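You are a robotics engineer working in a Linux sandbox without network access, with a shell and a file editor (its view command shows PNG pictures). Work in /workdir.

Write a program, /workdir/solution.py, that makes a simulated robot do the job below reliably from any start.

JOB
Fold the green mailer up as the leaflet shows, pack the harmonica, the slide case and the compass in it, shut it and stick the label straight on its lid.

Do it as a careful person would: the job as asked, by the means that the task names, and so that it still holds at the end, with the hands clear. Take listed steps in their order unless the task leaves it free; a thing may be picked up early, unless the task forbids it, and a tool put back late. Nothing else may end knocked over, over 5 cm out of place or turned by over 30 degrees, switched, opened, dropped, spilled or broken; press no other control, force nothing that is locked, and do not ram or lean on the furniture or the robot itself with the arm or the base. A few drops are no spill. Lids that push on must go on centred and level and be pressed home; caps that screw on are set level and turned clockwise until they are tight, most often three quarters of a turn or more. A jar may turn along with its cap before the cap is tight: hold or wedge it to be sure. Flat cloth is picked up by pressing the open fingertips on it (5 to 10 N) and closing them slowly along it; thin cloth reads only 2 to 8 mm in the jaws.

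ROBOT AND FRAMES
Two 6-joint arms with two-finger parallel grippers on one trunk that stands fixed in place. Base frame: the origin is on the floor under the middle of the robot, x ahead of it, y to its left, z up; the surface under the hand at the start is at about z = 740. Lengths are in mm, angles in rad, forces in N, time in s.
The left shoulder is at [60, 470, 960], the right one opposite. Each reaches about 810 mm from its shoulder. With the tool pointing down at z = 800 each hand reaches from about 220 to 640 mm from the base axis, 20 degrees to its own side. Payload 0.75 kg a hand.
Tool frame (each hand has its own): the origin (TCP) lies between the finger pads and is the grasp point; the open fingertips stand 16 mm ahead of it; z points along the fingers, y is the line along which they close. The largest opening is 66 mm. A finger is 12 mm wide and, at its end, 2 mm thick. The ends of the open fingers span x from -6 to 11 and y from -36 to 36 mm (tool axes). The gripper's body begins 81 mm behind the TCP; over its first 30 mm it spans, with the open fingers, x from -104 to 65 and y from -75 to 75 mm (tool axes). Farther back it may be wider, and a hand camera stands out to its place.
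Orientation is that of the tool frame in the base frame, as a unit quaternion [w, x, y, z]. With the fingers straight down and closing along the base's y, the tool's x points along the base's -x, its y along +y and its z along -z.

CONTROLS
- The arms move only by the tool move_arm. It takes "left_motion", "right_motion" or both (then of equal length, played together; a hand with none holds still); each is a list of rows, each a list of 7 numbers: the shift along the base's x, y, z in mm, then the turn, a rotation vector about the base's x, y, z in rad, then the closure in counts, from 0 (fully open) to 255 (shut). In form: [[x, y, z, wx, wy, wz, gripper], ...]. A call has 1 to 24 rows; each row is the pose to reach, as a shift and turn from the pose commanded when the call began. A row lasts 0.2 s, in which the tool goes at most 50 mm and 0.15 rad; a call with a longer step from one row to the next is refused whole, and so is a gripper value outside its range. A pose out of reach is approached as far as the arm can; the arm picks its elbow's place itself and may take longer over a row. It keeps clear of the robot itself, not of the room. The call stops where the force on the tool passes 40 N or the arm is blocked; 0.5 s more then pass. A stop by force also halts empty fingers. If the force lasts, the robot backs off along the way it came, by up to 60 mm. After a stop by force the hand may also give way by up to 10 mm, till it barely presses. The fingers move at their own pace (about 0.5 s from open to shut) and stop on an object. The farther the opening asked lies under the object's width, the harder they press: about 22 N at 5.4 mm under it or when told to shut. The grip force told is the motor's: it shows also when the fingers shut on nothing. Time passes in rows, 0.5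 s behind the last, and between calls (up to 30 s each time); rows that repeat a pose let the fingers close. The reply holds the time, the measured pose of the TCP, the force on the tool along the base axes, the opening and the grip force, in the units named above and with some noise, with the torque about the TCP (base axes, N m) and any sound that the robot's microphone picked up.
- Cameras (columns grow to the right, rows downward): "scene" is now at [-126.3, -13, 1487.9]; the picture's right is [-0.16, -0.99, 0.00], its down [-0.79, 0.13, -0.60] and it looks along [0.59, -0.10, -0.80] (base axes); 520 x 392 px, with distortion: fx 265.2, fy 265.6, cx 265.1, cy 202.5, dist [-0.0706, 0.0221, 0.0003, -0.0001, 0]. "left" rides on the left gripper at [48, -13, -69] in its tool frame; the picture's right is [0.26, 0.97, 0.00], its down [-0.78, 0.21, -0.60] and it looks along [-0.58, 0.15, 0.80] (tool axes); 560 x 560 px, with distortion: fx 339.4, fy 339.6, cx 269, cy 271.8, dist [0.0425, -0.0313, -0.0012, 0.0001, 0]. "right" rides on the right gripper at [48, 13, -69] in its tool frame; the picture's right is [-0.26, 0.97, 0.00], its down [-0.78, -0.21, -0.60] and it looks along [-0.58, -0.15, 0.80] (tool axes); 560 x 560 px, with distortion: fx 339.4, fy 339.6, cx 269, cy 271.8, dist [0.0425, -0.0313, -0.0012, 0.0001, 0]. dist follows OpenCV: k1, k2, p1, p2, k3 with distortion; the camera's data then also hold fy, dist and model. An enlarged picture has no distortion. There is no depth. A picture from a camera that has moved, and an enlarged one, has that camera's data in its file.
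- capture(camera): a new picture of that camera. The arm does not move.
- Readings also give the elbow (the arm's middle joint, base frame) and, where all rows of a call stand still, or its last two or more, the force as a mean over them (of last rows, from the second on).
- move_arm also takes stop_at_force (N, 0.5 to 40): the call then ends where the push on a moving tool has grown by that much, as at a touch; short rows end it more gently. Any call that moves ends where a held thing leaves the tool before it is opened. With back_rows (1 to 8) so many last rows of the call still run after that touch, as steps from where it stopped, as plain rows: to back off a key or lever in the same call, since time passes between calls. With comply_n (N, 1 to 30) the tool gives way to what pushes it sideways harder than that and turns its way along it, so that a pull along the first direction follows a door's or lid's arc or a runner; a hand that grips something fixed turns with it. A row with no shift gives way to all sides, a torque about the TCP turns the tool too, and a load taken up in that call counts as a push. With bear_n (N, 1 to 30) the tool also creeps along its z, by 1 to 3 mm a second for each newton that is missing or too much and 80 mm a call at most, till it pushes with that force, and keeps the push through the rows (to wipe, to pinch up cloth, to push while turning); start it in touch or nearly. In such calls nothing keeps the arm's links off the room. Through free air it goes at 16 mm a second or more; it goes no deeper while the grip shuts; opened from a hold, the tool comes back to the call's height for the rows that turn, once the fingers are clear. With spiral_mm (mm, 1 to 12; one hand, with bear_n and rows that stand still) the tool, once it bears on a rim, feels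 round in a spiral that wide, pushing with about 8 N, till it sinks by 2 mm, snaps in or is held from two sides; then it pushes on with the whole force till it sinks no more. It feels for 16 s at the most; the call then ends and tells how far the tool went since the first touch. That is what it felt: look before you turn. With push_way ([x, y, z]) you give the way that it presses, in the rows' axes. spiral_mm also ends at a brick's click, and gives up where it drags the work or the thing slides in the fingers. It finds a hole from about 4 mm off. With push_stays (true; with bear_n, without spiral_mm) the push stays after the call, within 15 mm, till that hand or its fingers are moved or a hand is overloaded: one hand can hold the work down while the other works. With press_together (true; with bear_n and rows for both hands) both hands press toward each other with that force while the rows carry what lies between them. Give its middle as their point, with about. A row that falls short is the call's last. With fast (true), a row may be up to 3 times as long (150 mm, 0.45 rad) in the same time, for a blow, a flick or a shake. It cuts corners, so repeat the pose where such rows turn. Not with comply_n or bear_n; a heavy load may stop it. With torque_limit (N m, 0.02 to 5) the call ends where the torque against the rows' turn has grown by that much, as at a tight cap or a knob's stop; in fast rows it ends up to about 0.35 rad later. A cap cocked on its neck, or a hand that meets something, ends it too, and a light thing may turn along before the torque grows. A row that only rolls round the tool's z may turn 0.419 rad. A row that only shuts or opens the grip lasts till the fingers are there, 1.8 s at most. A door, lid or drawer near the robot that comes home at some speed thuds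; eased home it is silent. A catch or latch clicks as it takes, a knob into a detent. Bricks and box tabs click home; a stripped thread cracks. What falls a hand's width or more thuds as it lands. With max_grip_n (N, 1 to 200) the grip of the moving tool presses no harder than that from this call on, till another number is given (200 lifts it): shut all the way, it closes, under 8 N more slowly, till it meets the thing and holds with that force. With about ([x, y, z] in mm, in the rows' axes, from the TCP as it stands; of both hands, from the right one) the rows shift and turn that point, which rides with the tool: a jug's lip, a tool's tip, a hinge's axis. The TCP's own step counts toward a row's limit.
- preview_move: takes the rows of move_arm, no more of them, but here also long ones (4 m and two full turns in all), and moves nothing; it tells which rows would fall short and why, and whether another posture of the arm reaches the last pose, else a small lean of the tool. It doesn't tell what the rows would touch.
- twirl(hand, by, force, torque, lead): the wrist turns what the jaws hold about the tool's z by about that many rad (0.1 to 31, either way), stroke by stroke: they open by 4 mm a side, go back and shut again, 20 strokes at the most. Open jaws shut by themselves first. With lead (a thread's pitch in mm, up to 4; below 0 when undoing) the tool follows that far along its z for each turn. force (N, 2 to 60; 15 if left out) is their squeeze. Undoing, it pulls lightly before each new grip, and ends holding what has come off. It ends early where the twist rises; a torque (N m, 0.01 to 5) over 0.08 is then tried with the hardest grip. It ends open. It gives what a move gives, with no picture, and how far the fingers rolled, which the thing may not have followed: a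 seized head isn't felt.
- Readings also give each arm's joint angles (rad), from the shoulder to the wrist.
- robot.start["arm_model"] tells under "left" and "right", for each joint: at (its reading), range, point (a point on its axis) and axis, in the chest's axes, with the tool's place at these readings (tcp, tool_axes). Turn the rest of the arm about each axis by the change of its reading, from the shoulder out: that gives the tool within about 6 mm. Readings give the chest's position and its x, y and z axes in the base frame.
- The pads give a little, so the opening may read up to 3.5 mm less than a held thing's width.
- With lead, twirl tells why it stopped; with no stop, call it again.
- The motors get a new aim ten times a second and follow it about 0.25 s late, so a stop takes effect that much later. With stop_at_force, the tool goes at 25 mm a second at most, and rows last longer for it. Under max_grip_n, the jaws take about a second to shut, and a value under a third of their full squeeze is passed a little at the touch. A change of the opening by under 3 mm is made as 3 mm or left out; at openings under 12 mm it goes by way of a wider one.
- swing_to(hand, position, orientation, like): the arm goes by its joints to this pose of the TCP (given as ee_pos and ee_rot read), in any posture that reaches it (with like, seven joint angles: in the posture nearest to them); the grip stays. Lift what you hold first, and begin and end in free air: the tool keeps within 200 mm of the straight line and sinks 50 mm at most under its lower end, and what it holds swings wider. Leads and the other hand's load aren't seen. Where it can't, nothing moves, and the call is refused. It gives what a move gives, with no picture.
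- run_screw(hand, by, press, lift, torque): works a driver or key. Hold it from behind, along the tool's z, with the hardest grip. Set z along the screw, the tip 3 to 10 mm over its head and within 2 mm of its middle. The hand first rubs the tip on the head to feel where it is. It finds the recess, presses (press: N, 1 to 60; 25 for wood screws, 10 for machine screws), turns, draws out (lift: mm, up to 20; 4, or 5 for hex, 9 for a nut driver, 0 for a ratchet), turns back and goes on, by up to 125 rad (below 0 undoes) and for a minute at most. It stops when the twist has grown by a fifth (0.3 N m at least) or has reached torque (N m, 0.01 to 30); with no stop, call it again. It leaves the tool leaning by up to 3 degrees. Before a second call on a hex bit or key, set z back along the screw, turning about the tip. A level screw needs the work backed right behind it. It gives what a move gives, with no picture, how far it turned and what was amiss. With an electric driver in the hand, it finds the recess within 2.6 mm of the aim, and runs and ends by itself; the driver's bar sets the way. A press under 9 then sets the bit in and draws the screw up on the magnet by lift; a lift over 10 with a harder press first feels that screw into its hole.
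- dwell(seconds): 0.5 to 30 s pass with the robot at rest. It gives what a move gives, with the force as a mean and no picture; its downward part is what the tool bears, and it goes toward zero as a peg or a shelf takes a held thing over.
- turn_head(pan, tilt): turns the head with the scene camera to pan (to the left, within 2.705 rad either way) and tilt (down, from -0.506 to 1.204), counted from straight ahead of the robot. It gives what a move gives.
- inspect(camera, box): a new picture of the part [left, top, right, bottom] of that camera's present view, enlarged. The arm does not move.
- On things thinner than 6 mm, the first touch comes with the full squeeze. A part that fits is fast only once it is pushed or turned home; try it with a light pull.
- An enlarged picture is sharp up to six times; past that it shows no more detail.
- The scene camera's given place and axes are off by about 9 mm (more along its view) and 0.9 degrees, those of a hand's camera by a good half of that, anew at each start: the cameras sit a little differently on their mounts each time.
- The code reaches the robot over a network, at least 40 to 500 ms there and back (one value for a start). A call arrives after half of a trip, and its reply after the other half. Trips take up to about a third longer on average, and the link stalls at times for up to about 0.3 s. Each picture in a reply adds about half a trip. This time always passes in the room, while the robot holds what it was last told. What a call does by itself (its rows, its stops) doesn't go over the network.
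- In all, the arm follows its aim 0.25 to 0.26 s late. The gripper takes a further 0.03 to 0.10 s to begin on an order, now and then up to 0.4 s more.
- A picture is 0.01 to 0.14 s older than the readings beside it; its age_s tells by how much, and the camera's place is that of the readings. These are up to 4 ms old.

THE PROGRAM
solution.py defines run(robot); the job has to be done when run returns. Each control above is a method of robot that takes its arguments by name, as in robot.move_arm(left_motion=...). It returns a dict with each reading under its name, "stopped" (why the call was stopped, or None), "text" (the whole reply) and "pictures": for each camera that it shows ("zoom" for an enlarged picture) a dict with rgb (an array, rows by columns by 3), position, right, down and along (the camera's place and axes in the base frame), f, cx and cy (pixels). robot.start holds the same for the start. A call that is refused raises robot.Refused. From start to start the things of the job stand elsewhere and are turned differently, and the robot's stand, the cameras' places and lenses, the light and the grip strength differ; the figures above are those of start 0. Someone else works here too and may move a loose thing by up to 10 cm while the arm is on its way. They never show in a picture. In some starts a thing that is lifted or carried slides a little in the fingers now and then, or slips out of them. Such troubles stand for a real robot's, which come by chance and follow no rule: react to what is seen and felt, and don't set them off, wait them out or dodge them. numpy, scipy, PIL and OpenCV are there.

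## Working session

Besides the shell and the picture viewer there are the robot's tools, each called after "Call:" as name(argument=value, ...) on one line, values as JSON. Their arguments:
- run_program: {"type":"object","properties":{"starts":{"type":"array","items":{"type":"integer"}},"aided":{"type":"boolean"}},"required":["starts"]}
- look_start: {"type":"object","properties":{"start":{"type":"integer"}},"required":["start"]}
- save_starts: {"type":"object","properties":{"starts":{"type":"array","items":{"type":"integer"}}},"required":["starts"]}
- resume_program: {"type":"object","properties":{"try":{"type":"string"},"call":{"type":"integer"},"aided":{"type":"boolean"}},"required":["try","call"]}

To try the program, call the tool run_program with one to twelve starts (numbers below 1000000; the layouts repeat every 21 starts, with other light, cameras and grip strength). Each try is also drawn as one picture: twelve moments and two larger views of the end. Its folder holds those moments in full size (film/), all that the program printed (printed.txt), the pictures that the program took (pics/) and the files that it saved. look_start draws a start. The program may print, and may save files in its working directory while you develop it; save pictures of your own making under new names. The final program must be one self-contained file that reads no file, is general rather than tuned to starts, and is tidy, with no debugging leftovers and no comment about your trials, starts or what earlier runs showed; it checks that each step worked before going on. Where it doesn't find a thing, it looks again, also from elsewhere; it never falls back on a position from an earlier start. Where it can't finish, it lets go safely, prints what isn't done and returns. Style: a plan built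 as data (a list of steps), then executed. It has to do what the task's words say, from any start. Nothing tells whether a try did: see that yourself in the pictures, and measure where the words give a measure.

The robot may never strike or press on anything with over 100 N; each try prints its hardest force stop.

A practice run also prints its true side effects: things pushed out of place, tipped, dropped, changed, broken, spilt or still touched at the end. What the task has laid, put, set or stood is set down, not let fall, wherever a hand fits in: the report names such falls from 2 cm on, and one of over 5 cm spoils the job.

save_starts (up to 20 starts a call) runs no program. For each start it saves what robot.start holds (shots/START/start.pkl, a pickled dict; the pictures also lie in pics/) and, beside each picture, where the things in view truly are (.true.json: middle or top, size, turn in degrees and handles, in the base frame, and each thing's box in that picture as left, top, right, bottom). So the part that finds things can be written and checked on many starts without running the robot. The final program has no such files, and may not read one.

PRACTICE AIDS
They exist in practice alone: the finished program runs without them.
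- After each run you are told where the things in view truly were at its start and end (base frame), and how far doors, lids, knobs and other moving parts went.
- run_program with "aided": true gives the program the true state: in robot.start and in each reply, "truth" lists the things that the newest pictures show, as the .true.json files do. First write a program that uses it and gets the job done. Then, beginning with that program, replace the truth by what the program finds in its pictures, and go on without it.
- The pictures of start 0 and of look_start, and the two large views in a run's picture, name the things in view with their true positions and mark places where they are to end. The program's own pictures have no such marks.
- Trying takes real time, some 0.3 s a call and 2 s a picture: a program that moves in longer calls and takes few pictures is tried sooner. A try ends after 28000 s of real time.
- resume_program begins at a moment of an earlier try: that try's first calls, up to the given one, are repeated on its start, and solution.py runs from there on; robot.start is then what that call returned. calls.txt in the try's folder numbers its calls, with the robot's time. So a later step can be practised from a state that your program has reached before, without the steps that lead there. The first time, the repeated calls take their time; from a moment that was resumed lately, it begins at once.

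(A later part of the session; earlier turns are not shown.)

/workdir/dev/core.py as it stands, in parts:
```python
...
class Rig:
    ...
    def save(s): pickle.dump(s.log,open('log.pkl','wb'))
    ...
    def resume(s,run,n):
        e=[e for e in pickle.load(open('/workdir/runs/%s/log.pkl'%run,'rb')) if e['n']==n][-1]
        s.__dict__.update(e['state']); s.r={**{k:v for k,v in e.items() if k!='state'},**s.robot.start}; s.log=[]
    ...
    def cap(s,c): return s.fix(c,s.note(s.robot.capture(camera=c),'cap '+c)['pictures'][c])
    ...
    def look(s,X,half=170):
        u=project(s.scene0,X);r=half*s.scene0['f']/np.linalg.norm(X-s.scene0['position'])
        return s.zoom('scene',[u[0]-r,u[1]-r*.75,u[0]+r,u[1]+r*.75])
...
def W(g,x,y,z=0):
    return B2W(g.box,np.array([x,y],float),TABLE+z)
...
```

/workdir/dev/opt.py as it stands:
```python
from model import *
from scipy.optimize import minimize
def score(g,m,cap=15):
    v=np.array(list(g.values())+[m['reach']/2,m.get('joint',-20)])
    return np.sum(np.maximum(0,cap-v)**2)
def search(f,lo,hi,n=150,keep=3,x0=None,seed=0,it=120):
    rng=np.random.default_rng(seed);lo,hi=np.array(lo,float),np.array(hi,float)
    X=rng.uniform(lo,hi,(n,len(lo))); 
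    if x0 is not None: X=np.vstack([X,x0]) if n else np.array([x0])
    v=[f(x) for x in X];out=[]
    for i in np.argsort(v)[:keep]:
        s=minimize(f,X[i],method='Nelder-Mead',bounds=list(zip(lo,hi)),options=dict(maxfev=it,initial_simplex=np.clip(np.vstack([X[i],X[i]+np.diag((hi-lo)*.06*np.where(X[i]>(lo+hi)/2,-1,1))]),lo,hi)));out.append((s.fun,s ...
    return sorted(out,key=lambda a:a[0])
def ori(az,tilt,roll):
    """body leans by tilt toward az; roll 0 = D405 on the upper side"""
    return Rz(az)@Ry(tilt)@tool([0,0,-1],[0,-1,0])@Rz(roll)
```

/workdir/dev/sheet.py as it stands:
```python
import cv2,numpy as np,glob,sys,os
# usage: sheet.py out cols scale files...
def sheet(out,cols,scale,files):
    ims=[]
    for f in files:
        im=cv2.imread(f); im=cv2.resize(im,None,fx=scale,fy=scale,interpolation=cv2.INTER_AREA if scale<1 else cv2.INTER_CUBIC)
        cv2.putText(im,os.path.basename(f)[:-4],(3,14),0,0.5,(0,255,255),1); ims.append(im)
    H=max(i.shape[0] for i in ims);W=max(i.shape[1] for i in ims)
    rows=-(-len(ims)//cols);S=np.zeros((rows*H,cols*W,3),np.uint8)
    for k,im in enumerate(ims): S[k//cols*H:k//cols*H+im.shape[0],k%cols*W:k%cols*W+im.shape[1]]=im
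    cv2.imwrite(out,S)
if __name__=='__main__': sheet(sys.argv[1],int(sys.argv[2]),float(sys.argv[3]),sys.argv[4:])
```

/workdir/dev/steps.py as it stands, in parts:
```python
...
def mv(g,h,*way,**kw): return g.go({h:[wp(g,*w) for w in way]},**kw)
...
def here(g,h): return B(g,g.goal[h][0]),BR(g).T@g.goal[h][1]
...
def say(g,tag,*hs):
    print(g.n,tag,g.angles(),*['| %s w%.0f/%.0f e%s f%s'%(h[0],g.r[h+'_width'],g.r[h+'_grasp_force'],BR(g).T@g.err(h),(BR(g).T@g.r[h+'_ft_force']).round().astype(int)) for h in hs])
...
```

View /workdir/pics/a.png

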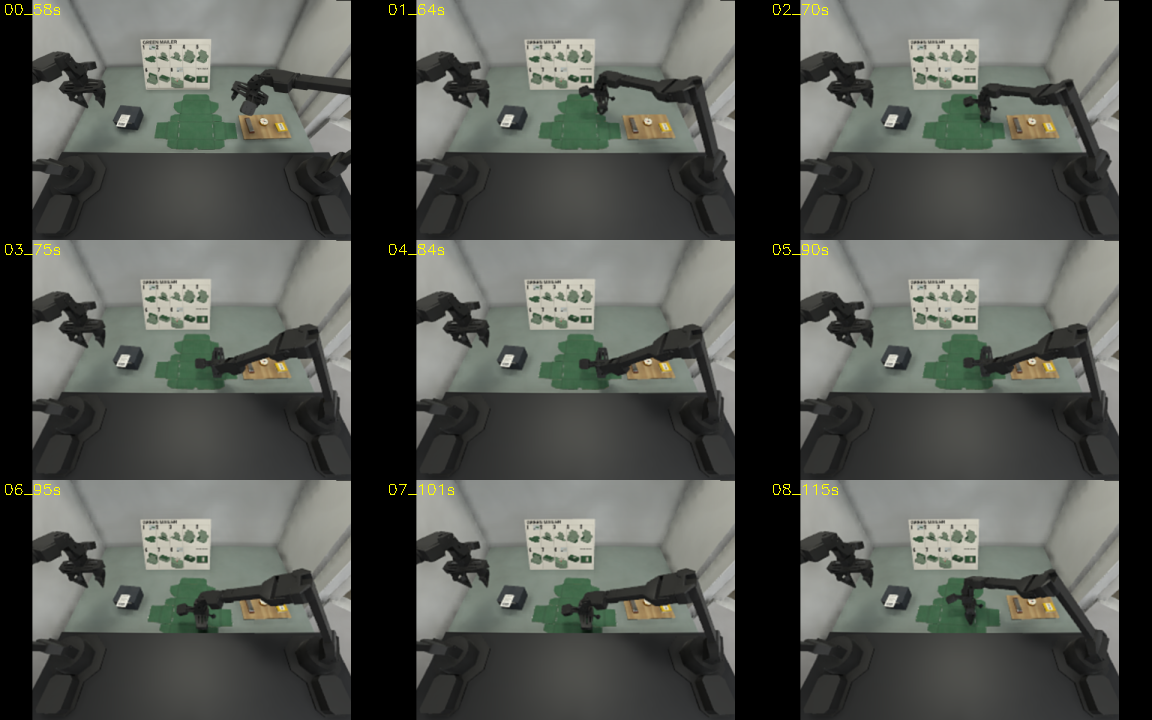

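```bash
cd /workdir; ls dev runs; wc -l dev/*.py
```

```text
dev:
__pycache__
blank.py
body.py
cal1.py
cal2.py
core.py
geo.py
kin.py
model.py
opt.py
plot.py
rect.py
rig.py
sheet.py
steps.py
sv1.py
sv2.py
t1.py
t2.py
t3.py
t4.py
top.py

runs:
002_start0
003_start11
004_start11
005_start11
006_start11
007_start3
008_start11
009_start11
010_start11
011_start11
012_start11
013_start11
014_start11
015_start11
016_start11
017_start11
018_start11
019_start11
020_start11
021_start11
022_start11
   68 dev/blank.py
   14 dev/body.py
   21 dev/cal1.py
   24 dev/cal2.py
  233 dev/core.py
   56 dev/geo.py
   24 dev/kin.py
   94 dev/model.py
   16 dev/opt.py
   13 dev/plot.py
   20 dev/rect.py
   50 dev/rig.py
   12 dev/sheet.py
   65 dev/steps.py
   20 dev/sv1.py
   15 dev/sv2.py
   10 dev/t1.py
   13 dev/t2.py
   21 dev/t3.py
   18 dev/t4.py
   13 dev/top.py
  820 total
```

```bash
cd /workdir; cat dev/core.py; cat dev/steps.py; cat solution.py
```

```text
from geo import *
from blank import *
import pickle,os,glob,copy
HANDS=('left','right'); SIDE={'left':1,'right':-1}
TIP=np.array([2.5,0,16.])
TABLE=740.
np.set_printoptions(precision=1,suppress=True,linewidth=200)
def lagmodel(h,q,s):
    g=grav(h,q)
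    mid=np.array([0,.07+.145*g[1],.1*g[2],0,.05,0]); half=np.array([.13,.145*g[1]-.09,.55,.15,.25,.2])
    return np.radians(mid-half*s)
KJ=np.array([100,265,227,60,210,60.])
def give(h,q,F,at=TIP):
    p,R,P,A=fk(h,q,True); return np.cross(A,p+R@at-P)@np.asarray(F,float)/1000/KJ
def ik1(h,p,R,near=None):
    q,d=ik(h,p,R)
    if q is None: raise ValueError('%s out of reach %s %.0f'%(h,p,d))
    if near is None: return q[0]
    return min(q,key=lambda a:np.abs(a-near).sum())
class Rig:
    def __init__(s,robot):
        s.robot=robot; s.log=[]; s.r=dict(robot.start); s.T={}
        s.off={h:np.zeros(6) for h in HANDS}; s.mount={h:np.zeros(6) for h in HANDS}
        s.cmd={h:s.read(h) for h in HANDS}
        s.qd={h:s.q(h) for h in HANDS}; s.dir={h:np.zeros(6) for h in HANDS}; s.trim={h:np.zeros(6) for h in HANDS}
        s.goal={h:s.tip(h) for h in HANDS}
        s.grip={h:int(round(255*(1-min(66,s.r[h+'_width'])/66))) for h in HANDS}
        s.F={h:np.zeros(3) for h in HANDS}
        s.n=0; s.note(robot.start,'start'); s.n=0
    # --- dev
    def note(s,r,tag):
        s.r={**s.r,**r}; s.n+=1
        for t in r.get('truth',[]) or []: s.T[t['name'].replace('green mailer ','')]={**t,'n':s.n}
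        e={k:v for k,v in s.r.items() if k not in('arm_model',)}
        e['tag']=tag; e['cmd']=dict(s.cmd); e['goal']=dict(s.goal); e['n']=s.n; e['tip']={h:s.tip(h) for h in HANDS}
        e['pictures']={k:{a:b for a,b in v.items() if a!='rgb'} for k,v in r.get('pictures',{}).items()}; s.log.append(e)
        e['state']=copy.deepcopy({k:v for k,v in s.__dict__.items() if k not in('robot','log','r')})
        if tag=='move' or tag=='swing':
            extra=[l for l in r['text'].split('\n') if not l.startswith(('time','left_','right_','chest','head','left joints','right joints','stops so far'))]
            if extra: print('  [%d]'%s.n,' | '.join(extra)[:250])
        return r
    def save(s): pickle.dump(s.log,open('log.pkl','wb'))
    def mark(s,name):
        st={k:v for k,v in s.__dict__.items() if k not in('robot','log')}
        st['r']={k:v for k,v in s.r.items() if k!='pictures'}
        pickle.dump(st,open('state_%s.pkl'%name,'wb')); print('MARK',name,'call',s.n)
    def restore(s,path):
        s.__dict__.update(pickle.load(open(path,'rb')))
    def resume(s,run,n):
        e=[e for e in pickle.load(open('/workdir/runs/%s/log.pkl'%run,'rb')) if e['n']==n][-1]
        s.__dict__.update(e['state']); s.r={**{k:v for k,v in e.items() if k!='state'},**s.robot.start}; s.log=[]
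    def angles(s):
        ab={'front wall':'F','back wall':'B','left front ear':'lfe','right front ear':'rfe','left back ear':'lbe','right back ear':'rbe','left outer wall':'lo','left wall top':'lt','left inner wall':'li','right outer wall':'ro','right wall top':'rt','right inner wall':'ri','lid':'L','left lid wing':'lw','right lid wing':'rw'}
        t=s.T['green mailer']
        return 'box %d,%d,%d,%d/%d '%(*t['centre'],t['yaw'],t['tilt'])+' '.join('%s=%d%s'%(ab.get(k,k),t['now'],'' if t['n']==s.n else '?') for k,t in s.T.items() if 'now' in t and abs(t['now'])>=1)
    # --- readings
    def read(s,h): return np.array(s.r[h+'_ee_pos']),q2R(s.r[h+'_ee_rot'])
    def q(s,h): return np.delete(s.r[h+'_joint angles'],2)
    def true(s,h):
        q=s.q(h);p0,R0=fk(h,q);p1,R1=fk(h,q+s.off[h]);p,R=s.read(h)
        return p+p1-p0,R1
    def tip(s,h):
        p,R=s.true(h); return p+R@TIP,R
    def err(s,h): return s.tip(h)[0]-s.goal[h][0]
    # --- motion
    def swing(s,h,p,R):
        p=np.array(p,float); q=ik1(h,p-R@TIP,R)-s.off[h]; d=np.sign(q-s.q(h))
        pc,Rc=fk(h,q-lagmodel(h,q,d))
        r=s.robot.swing_to(hand=h,position=[float(x) for x in pc],orientation=R2q(Rc),like=[float(x) for x in np.insert(q,2,0)])
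        s.cmd[h]=(pc,Rc); s.qd[h]=q; s.dir[h]=d; s.goal[h]=(p,R); s.trim[h]=np.zeros(6); return s.note(r,'swing')
    def send(s,C,**kw):
        """C: hand -> list of commanded (p,R,grip)"""
        out={h:[] for h in C}; last={h:s.cmd[h] for h in C}
        for k in range(len(next(iter(C.values())))):
            m=max(max(np.linalg.norm(C[h][k][0]-last[h][0])/46,np.linalg.norm(logR(C[h][k][1]@last[h][1].T))/.125) for h in C); m=max(1,int(np.ceil(m)))
            for h in C:
                p,R,gr=C[h][k];p0,R0=last[h];d=logR(R@R0.T)
                out[h]+=[(p0+(p-p0)*t,rv(d*t)@R0,gr) for t in np.arange(1,m+1)/m]; last[h]=(p,R)
        n=len(next(iter(out.values())));k=0
        while k<n:
            m=min(24,n-k)
            while any(np.linalg.norm(logR(w[1]@s.cmd[h][1].T))>1.3 for h in out for w in out[h][k:k+m]): m-=1
            a={h+'_motion':[[*map(float,w[0]-s.cmd[h][0]),*map(float,logR(w[1]@s.cmd[h][1].T)),int(w[2])] for w in P[k:k+m]] for h,P in out.items()}
            r=s.robot.move_arm(**a,**kw)
            for h,P in out.items(): s.cmd[h]=P[k+m-1][:2]; s.grip[h]=P[k+m-1][2]
            s.note(r,'move'); k+=m
            short=[h for h in out if h+' hand out of reach' in r['text']]
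            if r['stopped']:
                for h in out: s.cmd[h]=s.read(h)
                raise RuntimeError('stop')
            for h in short: s.cmd[h]=s.read(h)
            if short and 'short by 0.' not in r['text']: raise RuntimeError('short')
        return r
    def follow(s,paths,**kw):
        """paths: hand -> list of true tip poses (p,R[,grip]), one a row"""
        C={}
        for h,P in paths.items():
            C[h]=[]; gr=s.grip[h]
            for w in P:
                q=ik1(h,w[0]-w[1]@TIP,w[1],s.qd[h])-s.off[h]
                if len(w)>3: s.F[h]=np.array(w[3],float)
                q=q+give(h,q,s.F[h])
                s.dir[h]=np.clip(s.dir[h]+(q-s.qd[h])/np.radians(.08),-1,1); s.qd[h]=q; s.trim[h]*=.9
                if len(w)>2: gr=w[2]
                C[h].append((*fk(h,q-lagmodel(h,q,s.dir[h])+s.trim[h]),gr))
            s.goal[h]=(np.array(P[-1][0],float),P[-1][1])
        return s.send(C,**kw)
    def go(s,goals,v=30,w=0.11,hold=0,**kw):
        """goals: hand -> list of waypoints (p,R[,grip]); straight legs"""
        goals={h:(g if isinstance(g,list) else [g]) for h,g in goals.items()}
        P={h:[] for h in goals}; cur={h:(*s.goal[h],s.grip[h],s.F[h]) for h in goals}
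        for k in range(max(len(g) for g in goals.values())):
            G={h:g[min(k,len(g)-1)] for h,g in goals.items()}
            G={h:(np.array(g[0],float),g[1],g[2] if len(g)>2 and g[2] is not None else cur[h][2],np.array(g[3],float) if len(g)>3 else np.zeros(3)) for h,g in G.items()}
            n=max(1,*[int(np.ceil(max(np.linalg.norm(G[h][0]-cur[h][0])/v,np.linalg.norm(logR(G[h][1]@cur[h][1].T))/w,np.linalg.norm(G[h][3]-cur[h][3])/3)-1e-6)) for h in G])
            for h,g in G.items():
                p0,R0,g0,F0=cur[h]; d=logR(g[1]@R0.T)
                P[h]+=[(p0+(g[0]-p0)*t,rv(d*t)@R0,int(round(g0+(g[2]-g0)*t)),F0+(g[3]-F0)*t) for t in np.arange(1,n+1)/n]; cur[h]=g
        for h in P: P[h]+=[P[h][-1]]*hold
        return s.follow(P,**kw)
    def settle(s,hands,tol=1.0,tries=3):
        for _ in range(tries):
            C={}
            for h in hands:
                e=s.err(h)
                if np.linalg.norm(e)<tol: continue
                p,R,P,A=fk(h,s.q(h),True);J=np.cross(A,p+R@TIP-P).T[:,:3]
                dq=np.zeros(6);dq[:3]=-np.linalg.solve(J.T@J+np.eye(3)*400,J.T@e)
                for j in range(3):
                    if abs(dq[j])*np.linalg.norm(J[:,j])<tol*.4: continue
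                    new=np.sign(dq[j])
                    qc=s.q(h)[j]+dq[j]-lagmodel(h,s.qd[h],np.full(6,new))[j]
                    old=s.qd[h][j]-lagmodel(h,s.qd[h],s.dir[h])[j]+s.trim[h][j]
                    if s.dir[h][j]*new>.9: qc=old+dq[j]
                    s.dir[h][j]=new; s.trim[h][j]=qc-s.qd[h][j]+lagmodel(h,s.qd[h],s.dir[h])[j]
                C[h]=[(*fk(h,s.qd[h]-lagmodel(h,s.qd[h],s.dir[h])+s.trim[h]),s.grip[h])]
            if not C: break
            s.send(C)
    # --- cameras
    def cap(s,c): return s.fix(c,s.note(s.robot.capture(camera=c),'cap '+c)['pictures'][c])
    def zoom(s,c,box): return s.fix(c,s.note(s.robot.inspect(camera=c,box=[int(b) for b in box]),'zoom '+c)['pictures']['zoom'])
    def fix(s,c,p):
        if c=='scene': q=moved(p,s.scene_d,np.asarray(p['position'])) if hasattr(s,'scene_d') else p
        else: q=handcam(c,s.q(c),p,np.r_[s.off[c],s.mount[c]])
        s.log[-1]['cam']={k:v for k,v in q.items() if k!='rgb'}
        return q
    def look(s,X,half=170):
        u=project(s.scene0,X);r=half*s.scene0['f']/np.linalg.norm(X-s.scene0['position'])
        return s.zoom('scene',[u[0]-r,u[1]-r*.75,u[0]+r,u[1]+r*.75])
def handcam(h,q,p,x):
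    p0,R0=fk(h,q);p1,R1=fk(h,q+x[:6]);Rc=R0.T@camR(p);pc=R0.T@(p['position']-p0)
    o=dict(p);o['position']=p1+R1@(pc+x[9:12]);o['right'],o['down'],o['along']=(R1@rv(x[6:9])@Rc).T;return o
def find_blank(p):
    """coarse pose of the flat blank from a picture"""
    S=3.;gx,gy=np.meshgrid(np.arange(100,760,S),np.arange(-420,420,S),indexing='ij')
    u=project(p,np.stack([gx,gy,np.full(gx.shape,TABLE+3)],-1)).astype(np.float32)
    m=cv2.remap(greenmask(p['rgb']).astype(np.float32),u[...,0],u[...,1],cv2.INTER_LINEAR)
    best=(-1e9,)
    for yaw in np.radians(np.arange(-180,180,4)):
        k=np.zeros((201,201),np.float32);xy=B2W((0,0,yaw),POLY)[:,:2]/S+100
        cv2.fillPoly(k,[np.int32(xy[:,::-1].round())],1)
        sc=cv2.filter2D(m,-1,k,borderType=cv2.BORDER_CONSTANT);i=np.unravel_index(sc.argmax(),sc.shape)
        if sc[i]>best[0]: best=(sc[i],gx[i],gy[i],yaw,sc[i]/k.sum())
    return np.array(best[1:4]),best[4]
VIEWS=[(20,15,0,60,-80,330),(70,10,-50,0,-40,300),(80,35,40,60,-60,260),(45,0,70,40,-100,330),(90,25,-100,20,-120,260),(60,30,0,-20,-150,220),(30,20,-130,40,-120,300)]
def calibrate(g):
    pose=g.box; data={h:[] for h in HANDS}
    for h in HANDS:
        sg=SIDE[h]
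        for az,tilt,roll,ay,ax,dist in VIEWS:
            R=Rz(-sg*az)@Ry(-tilt)@Rz(sg*roll)@DOWN
            look=R@unit([-0.72,0.18*sg,0.66])*0+R@unit([-0.35,0.1*sg,0.93])
            aim=np.array([pose[0]+ay,pose[1]-sg*ax,TABLE]); p=aim-look*dist-R@[48,0,-69]+R@TIP
            p[0]=max(p[0],290)
            for k in range(30):
                q,d=ik(h,p-R@TIP,R)
                if q is not None and d<585: break
                p=p+unit((SH[h]-p)*[1,1,0])*10
            try: g.swing(h,p,R)
            except g.robot.Refused as e: print(e); continue
            raw=g.note(g.robot.capture(camera=h),'cap '+h)['pictures'][h]; c=g.fix(h,raw)
            f=fitcam(c,pose)
            if f is None or np.median(abs(f['res'][f['ok']]))>.6: print('bad view',h,az); continue
            ok=f['ok']&(abs(f['res'])<1.5)
            idx=np.nonzero(ok)[0]
            data[h].append((g.q(h),raw,PS[idx],f['tgt'][ok],f['n'][ok]))
            pose=solve_cal(g,data,pose)
        g.swing(h,[300,400*sg,1000],DOWN)
    g.box=pose
def solve_cal(g,data,pose):
    def res(x):
        r=[(x[:2]-g.box[:2])/20,[(x[2]-g.box[2])/.03]]
        for i,h in enumerate(HANDS):
            y=x[3+12*i:15+12*i]
            r.append(y/np.r_[np.radians([.5,.5,.7,2.5,2.5,2.5]),[.008]*3,[3]*3])
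            for q,raw,P,t,n in data[h]:
                e=((project(handcam(h,q,raw,y),B2W(x[:3],P))-t)*n).sum(1); r.append(e/1.0*np.sqrt(20/len(e)))
        return np.concatenate(r)
    x0=np.r_[pose,g.off['left'],g.mount['left'],g.off['right'],g.mount['right']]
    s=least_squares(res,x0,x_scale=np.r_[1,1,.003,([.003]*9+[1]*3)*2],max_nfev=8);x=s.x
    for i,h in enumerate(HANDS): g.off[h]=x[3+12*i:9+12*i];g.mount[h]=x[9+12*i:15+12*i]
    g.calcost=s.cost
    return x[:3]
def startup(g):
    g.swing('right',[300,-400,1000],DOWN); g.swing('left',[300,400,1000],DOWN)
    g.note(g.robot.turn_head(pan=0.0,tilt=0.95),'head')
    sc=g.cap('scene'); g.box,score=find_blank(sc); g.scene0={k:v for k,v in sc.items() if k!='rgb'}
    z=g.look(B2W(g.box,np.array([0,70.])),300)
    f=fitcam(z,g.box,prior=(.003,3)); 
    calibrate(g)
    f=fitcam(z,g.box,prior=(.02,10)); g.scene_d=f['d']; g.scene0=moved(g.scene0,f['d'],np.asarray(z['position']))
    tp=truepose(g.T)
    print('box',g.box[:2],np.degrees(g.box[2]).round(2),'true',tp[:2],np.degrees(tp[2]).round(2),'cost',round(g.calcost))
    for h in HANDS: print(h,np.degrees(g.off[h]),np.degrees(g.mount[h][:3]),g.mount[h][3:])
def W(g,x,y,z=0):
    return B2W(g.box,np.array([x,y],float),TABLE+z)
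def BR(g): return rv([0,0,g.box[2]])
def lean(g,h,az,tilt,yaxis):
    """tool whose body leans by tilt toward azimuth az (box frame, 0=+x, 90=+y); tool y nearest to azimuth yaxis"""
    a,t,y=np.radians([az,tilt,yaxis])
    z=-np.array([np.cos(a)*np.sin(t),np.sin(a)*np.sin(t),np.cos(t)])
    return BR(g)@tool(z,[np.cos(y),np.sin(y),0])

def B(g,P):
    return BR(g).T@(np.asarray(P)-[g.box[0],g.box[1],TABLE])
def sync(g):
    """dev: box pose from the truth, plus the calibration's frame shift"""
    T={k:v for k,v in g.T.items() if v['n']==g.n and 'pivot' in v and (k in('front wall','back wall') or 'outer' in k or abs(v['pivot'][2]-741.5)<1)}
    T['green mailer']=g.T['green mailer']
    t=truepose(T) if len(T)>3 else np.r_[g.T['green mailer']['centre'][:2],np.radians(g.T['green mailer']['yaw'])]
    g.box=t+g.shift
def rep(g,tag,hs=HANDS,at=None):
    print(tag,g.angles(),*['| %s %s f%s'%(h[0],B(g,g.tip(h)[0]+(0 if at is None else g.tip(h)[1]@at)),np.array(g.r[h+'_ft_force']).round().astype(int)) for h in hs])
from core import *
from model import frames,on
from opt import ori
Z=np.array([0,0,1.])
def cnt(w): return None if w is None else int(round(255*(1-min(w,66)/66)))
def wp(g,p,R,w=None,F=(0,0,0)): return (W(g,*p),BR(g)@R,cnt(w),BR(g)@np.array(F,float))
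def mv(g,h,*way,**kw): return g.go({h:[wp(g,*w) for w in way]},**kw)
def fly(g,h,p,R): return g.swing(h,W(g,*p),BR(g)@R)
def here(g,h): return B(g,g.goal[h][0]),BR(g).T@g.goal[h][1]
def shift(g,h,d,w=None,**kw):
    p,R=here(g,h); return mv(g,h,(p+d,R,w),**kw)
def wait(g,t): g.note(g.robot.dwell(seconds=t),'dwell')
def say(g,tag,*hs):
    print(g.n,tag,g.angles(),*['| %s w%.0f/%.0f e%s f%s'%(h[0],g.r[h+'_width'],g.r[h+'_grasp_force'],BR(g).T@g.err(h),(BR(g).T@g.r[h+'_ft_force']).round().astype(int)) for h in hs])
def park(g,h):
    s=-SIDE[h]; fly(g,h,(s*260,-20,200),ori(90-90*s,25,0))
def hold(g,h,xy,R,force=20,high=90):
    p=np.r_[xy,2.8+6*abs(R[2,0])+2*abs(R[2,1])]
    fly(g,h,p+Z*high,R); mv(g,h,(p+Z*high*.7,R,0),(p+Z*6,R),v=25)
    mv(g,h,(p,R),(p,R,0,-Z*force),v=3)
def unhold(g,h,high=90):
    p,R=here(g,h); mv(g,h,(p,R),(p+Z*high,R),v=25)
def nip(g,h,xy,out,R0,span,tilt,step=2.8,dwell=8,high=70):
    """far fingertip at xy, near finger beyond the edge along out"""
    out=np.array([*out,0.]); ax=np.cross(out,Z); p=np.r_[xy,3.6]; t0=-np.degrees(step/66)
    def P(t,w,grip,F=0,dz=0):
        r=rv(ax*np.radians(t)); return (p+Z*dz+r@out*w/2,r@R0,grip,-Z*F)
    fly(g,h,*P(t0,66,66,0,high)[:2]); mv(g,h,P(t0,66,66,0,high*.7),P(t0,66,66,0,5),v=25); g.settle([h])
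    mv(g,h,P(t0,66,66),P(t0,66,66,20),v=2.5)
    mv(g,h,P(t0,span+1,span-12,20),hold=4,max_grip_n=9); say(g,'nip',h)
    mv(g,h,P(tilt,span-2,span-12,20),w=.07); wait(g,dwell); say(g,'tilt',h)
    mv(g,h,P(tilt,span-2,66,20),hold=1); say(g,'open',h)
    g.F[h]=np.zeros(3)
    mv(g,h,P(tilt,66,66,0,3),P(tilt*.6,66,66,0,high),v=20); say(g,'off',h)
def front(g):
    h='right'; X=40; R=Ry(25)@Rx(5)@ori(0,0,0); a=np.array([0,33,0])
    def P(y,z,F=(0,0,0)): return (np.array([X,y,z])-R@a,R,66,F)
    def arc(th,r,fr=0,ft=0):
        t=np.radians(th); e=np.array([0,-np.cos(t),np.sin(t)]); n=np.array([0,np.sin(t),np.cos(t)])
        p=np.array([X,-56.5,1.4])+r*e-n*3
        return P(p[1],p[2],-fr*e+ft*n)
    fly(g,h,*P(-118,80)[:2]); hold(g,'left',(-25,20),ori(180,45,0)); sync(g)
    mv(g,h,P(-118,60),P(-118,8),P(-113,8),v=15)
    mv(g,h,arc(13,55,3),arc(20,55,5,2),arc(30,55,5,3),arc(45,54,3,4),v=4); say(g,'45',h)
    mv(g,h,*[arc(t,50,0,4) for t in np.linspace(60,134,9)],v=8); say(g,'top',h); wait(g,18); say(g,'held',h)
    mv(g,h,*[arc(t,52) for t in np.linspace(130,70,5)],v=10); shift(g,h,Z*50); say(g,'rel',h)
    unhold(g,'left')
def back(g):
    h='right'
    def P(th,al,be,w,grip=None,x=86,r=47,F=(0,0,0),dz=0):
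        Rw,t=frames({'B':th})['B']; a,b=np.radians([al,be])
        R=Rw@tool(-np.array([np.cos(b)*np.cos(a),np.cos(b)*np.sin(a),np.sin(b)]),[0,0,1])
        return Rw@[x,56.5+r,0]+t+R@[0,w/2,0]+Z*dz,R,w if grip is None else grip,F
    fly(g,h,*P(5,0,34,40,x=165,dz=70)[:2]); hold(g,'left',(-45,-8),ori(180,42,0)); sync(g)
    mv(g,h,P(5,0,34,40,x=165,dz=50),P(5,0,34,40,x=160,dz=2),v=25); g.settle([h])
    mv(g,h,P(5,0,34,40),v=12); say(g,'under',h); g.look(W(g,60,80),160)
    mv(g,h,P(20,0,34,40),P(45,3,32,35),v=6,w=.06); say(g,'45',h)
    mv(g,h,P(60,8,22,30),P(75,17,6,25),P(85,24,0,20),v=6,w=.06); say(g,'85',h); g.look(W(g,0,40,60),220)
    mv(g,h,P(85,24,0,3,0),hold=4,max_grip_n=15); say(g,'pinch',h)
    unhold(g,'left'); park(g,'left')
    D=(0,0,-6)
    mv(g,h,P(85,24,0,3,0,F=D),P(110,34,-1,3,0,F=D),P(125,34,-1,3,0,F=D),P(136,34,-1,3,0,F=D),v=6,w=.06); say(g,'top',h); g.look(W(g,0,0,60),220)
    wait(g,18); say(g,'held',h)
    mv(g,h,P(110,34,-1,3,0),P(84,24,0,3,0),v=6,w=.06); say(g,'ret',h)
    mv(g,h,P(84,24,0,3,30),hold=1); p,R=here(g,h); mv(g,h,(p-R[:,2]*90,R)); say(g,'off',h)
import sys; sys.path.insert(0,'/workdir/dev')
from steps import *
def run(robot):
    g=Rig(robot); g.restore('/workdir/runs/008_start11/state_cal.pkl')
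    try:
        nip(g,'right',(112,52),(0,1),ori(0,0,0),61,48,step=2.8); sync(g)
        nip(g,'right',(35,-52),(0,-1),ori(0,0,0),63,30); sync(g)
        front(g); sync(g)
    finally: g.save()
```

View /workdir/start0/pics/000_scene.png

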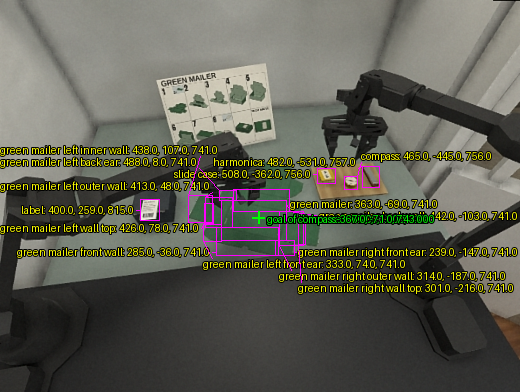

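```bash
cd /workdir; cat > solution.py <<'E'
import sys; sys.path.insert(0,'/workdir/dev')
from steps import *
def run(robot):
    g=Rig(robot); g.resume('022_start11',44)
    try:
        g.look(W(g,112,60,20),70)
        p,R=here(g,'right'); g.F['right']=np.zeros(3)
        mv(g,'right',(p+Z*6,R),v=3); say(g,'up6','right'); g.look(W(g,112,60,20),70)
        mv(g,'right',(p+Z*25,R),v=5); say(g,'up25','right'); g.look(W(g,112,60,20),70); g.cap('right')
    finally: g.save()
E
head -50 runs/022_start11/calls.txt | tail -16 | cut -c1-150
```

```text
35 61.4 s swing_to
36 63.6 s swing_to
37 65.1 s move_arm
38 66.2 s move_arm
39 67.2 s move_arm
40 69.9 s move_arm
41 71.8 s move_arm
42 75.3 s move_arm
43 84.1 s dwell
44 90.2 s move_arm
45 92.2 s move_arm
46 93.9 s swing_to
47 95.5 s move_arm
48 96.5 s move_arm
49 97.6 s move_arm
50 98.7 s move_arm
```

Call:
resume_program(try="022_start11", call=44, aided=true)

```text
start 11: the program ran to its end; ended at 96 s after 6 calls; force stops 0; side effects: ml box right side is still touched; picture: runs/023_start11/film.png
truly, at the start (base frame, mm): green mailer middle [356.0, -4.0, 741.0], turned -90.0 degrees; harmonica middle [379.0, -297.0, 757.0], turned 5.0 degrees; green mailer inside top [360.0, -4.0, 743.0], turned -90.0 degrees; slide case middle [365.0, -468.0, 756.0], turned 6.0 degrees; compass middle [402.0, -382.0, 756.0], turned -18.0 degrees; label middle [367.0, 372.0, 815.0], turned -97.0 degrees; green mailer front wall middle [271.0, -4.0, 741.0], turned to 0.0 degrees (shut 90.0, open 0.0); green mailer left front ear middle [272.0, 116.0, 741.0], turned to -0.0 degrees (shut 90.0, open 0.0); green mailer left outer wall middle [357.0, 123.0, 741.0], turned to -0.0 degrees (shut 90.0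, open 0.0); green mailer right front ear middle [271.0, -123.0, 741.0], turned to -0.0 degrees (shut 90.0, open 0.0); green mailer back wall middle [442.0, -5.0, 741.0], turned to -0.0 degrees (shut 90.0, open 0.0); green mailer right outer wall middle [355.0, -132.0, 741.0], turned to -0.0 degrees (shut 90.0, open 0.0); green mailer left wall top middle [357.0, 156.0, 741.0], turned to 0.0 degrees (shut 90.0, open 0.0); green mailer left back ear middle [441.0, 115.0, 741.0], turned to 0.0 degrees (shut 90.0, open 0.0); green mailer right wall top middle [355.0, -164.0, 741.0], turned to 0.0 degrees (shut 90.0, open 0.0); green mailer left inner wall middle [357.0, 187.0, 741.0], turned to 0.0 degrees (shut 90.0, open 0.0)
truly, at the end (base frame, mm): green mailer middle [355.0, -3.0, 761.0], turned -91.0 degrees; harmonica middle [379.0, -297.0, 757.0], turned 5.0 degrees; green mailer inside top [359.0, -3.0, 762.0], turned -91.0 degrees; slide case middle [365.0, -468.0, 756.0], turned 6.0 degrees; compass middle [402.0, -382.0, 756.0], turned -18.0 degrees; label middle [367.0, 372.0, 815.0], turned -97.0 degrees; green mailer right back ear middle [438.0, -124.0, 762.0], turned to 0.1 degrees (shut 90.0, open 0.0); green mailer right outer wall middle [354.0, -130.0, 765.0], turned to -3.4 degrees (shut 90.0, open 0.0); green mailer right wall top middle [353.0, -162.0, 765.0], turned to 0.2 degrees (shut 90.0, open 0.0); green mailer right inner wall middle [353.0, -194.0, 765.0], turned to -0.0 degrees (shut 90.0, open 0.0); green mailer right lid wing middle [524.0, -113.0, 756.0], turned to -0.0 degrees (shut 90.0, open 0.0); green mailer back wall middle [441.0, -4.0, 756.0], turned to 0.2 degrees (shut 90.0, open 0.0); green mailer right front ear middle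 [270.0, -121.0, 772.0], turned to 0.1 degrees (shut 90.0, open 0.0); green mailer lid middle [524.0, -5.0, 751.0], turned to -0.2 degrees (shut 90.0, open 0.0); green mailer front wall middle [270.0, -1.0, 766.0], turned to 0.0 degrees (shut 90.0, open 0.0); green mailer tuck flap middle [604.0, -6.0, 746.0], turned to 0.1 degrees (shut 90.0, open 0.0)
truly, parts that move: green mailer front wall turns from 90 (shut) to 0 (open) degrees: 0 at the start, 0 to 0 on the way, 0 at the end; green mailer left front ear turns from 90 (shut) to 0 (open) degrees: -0 at the start, -0 to -0 on the way, -0 at the end; green mailer left outer wall turns from 90 (shut) to 0 (open) degrees: -0 at the start, -0 to -0 on the way, -0 at the end; green mailer right front ear turns from 90 (shut) to 0 (open) degrees: -0 at the start, -0 to 0.1 on the way, 0.1 at the end; green mailer back wall turns from 90 (shut) to 0 (open) degrees: -0 at the start, -0 to 0.3 on the way, 0.2 at the end; green mailer right outer wall turns from 90 (shut) to 0 (open) degrees: -0 at the start, -3.4 to -0 on the way, -3.4 at the end; green mailer left wall top turns from 90 (shut) to 0 (open) degrees: 0 at the start, 0 to 0 on the way, 0 at the end; green mailer left back ear turns from 90 (shut) to 0 (open) degrees: 0 at the start, 0 to 0 on the way, 0 at the end
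46 up6 box 356,-3,744,-91/1 ro=-1 | r w66/0 e[ 0.7 -1.4  0.2] f[-4  2 -5]
48 up25 box 355,-2,761,-91/4 ro=-3 | r w66/0 e[ 0.1 -2.  -1.1] f[-5  3 -5]
```

```bash
cd /workdir; ls runs/023_start11/pics; python dev/sheet.py pics/a.png 2 0.9 $(ls runs/023_start11/pics/*.png | tail -4)
```

```text
062_zoom.json
062_zoom.png
064_zoom.json
064_zoom.png
066_zoom.json
066_zoom.png
067_right.json
067_right.png
```

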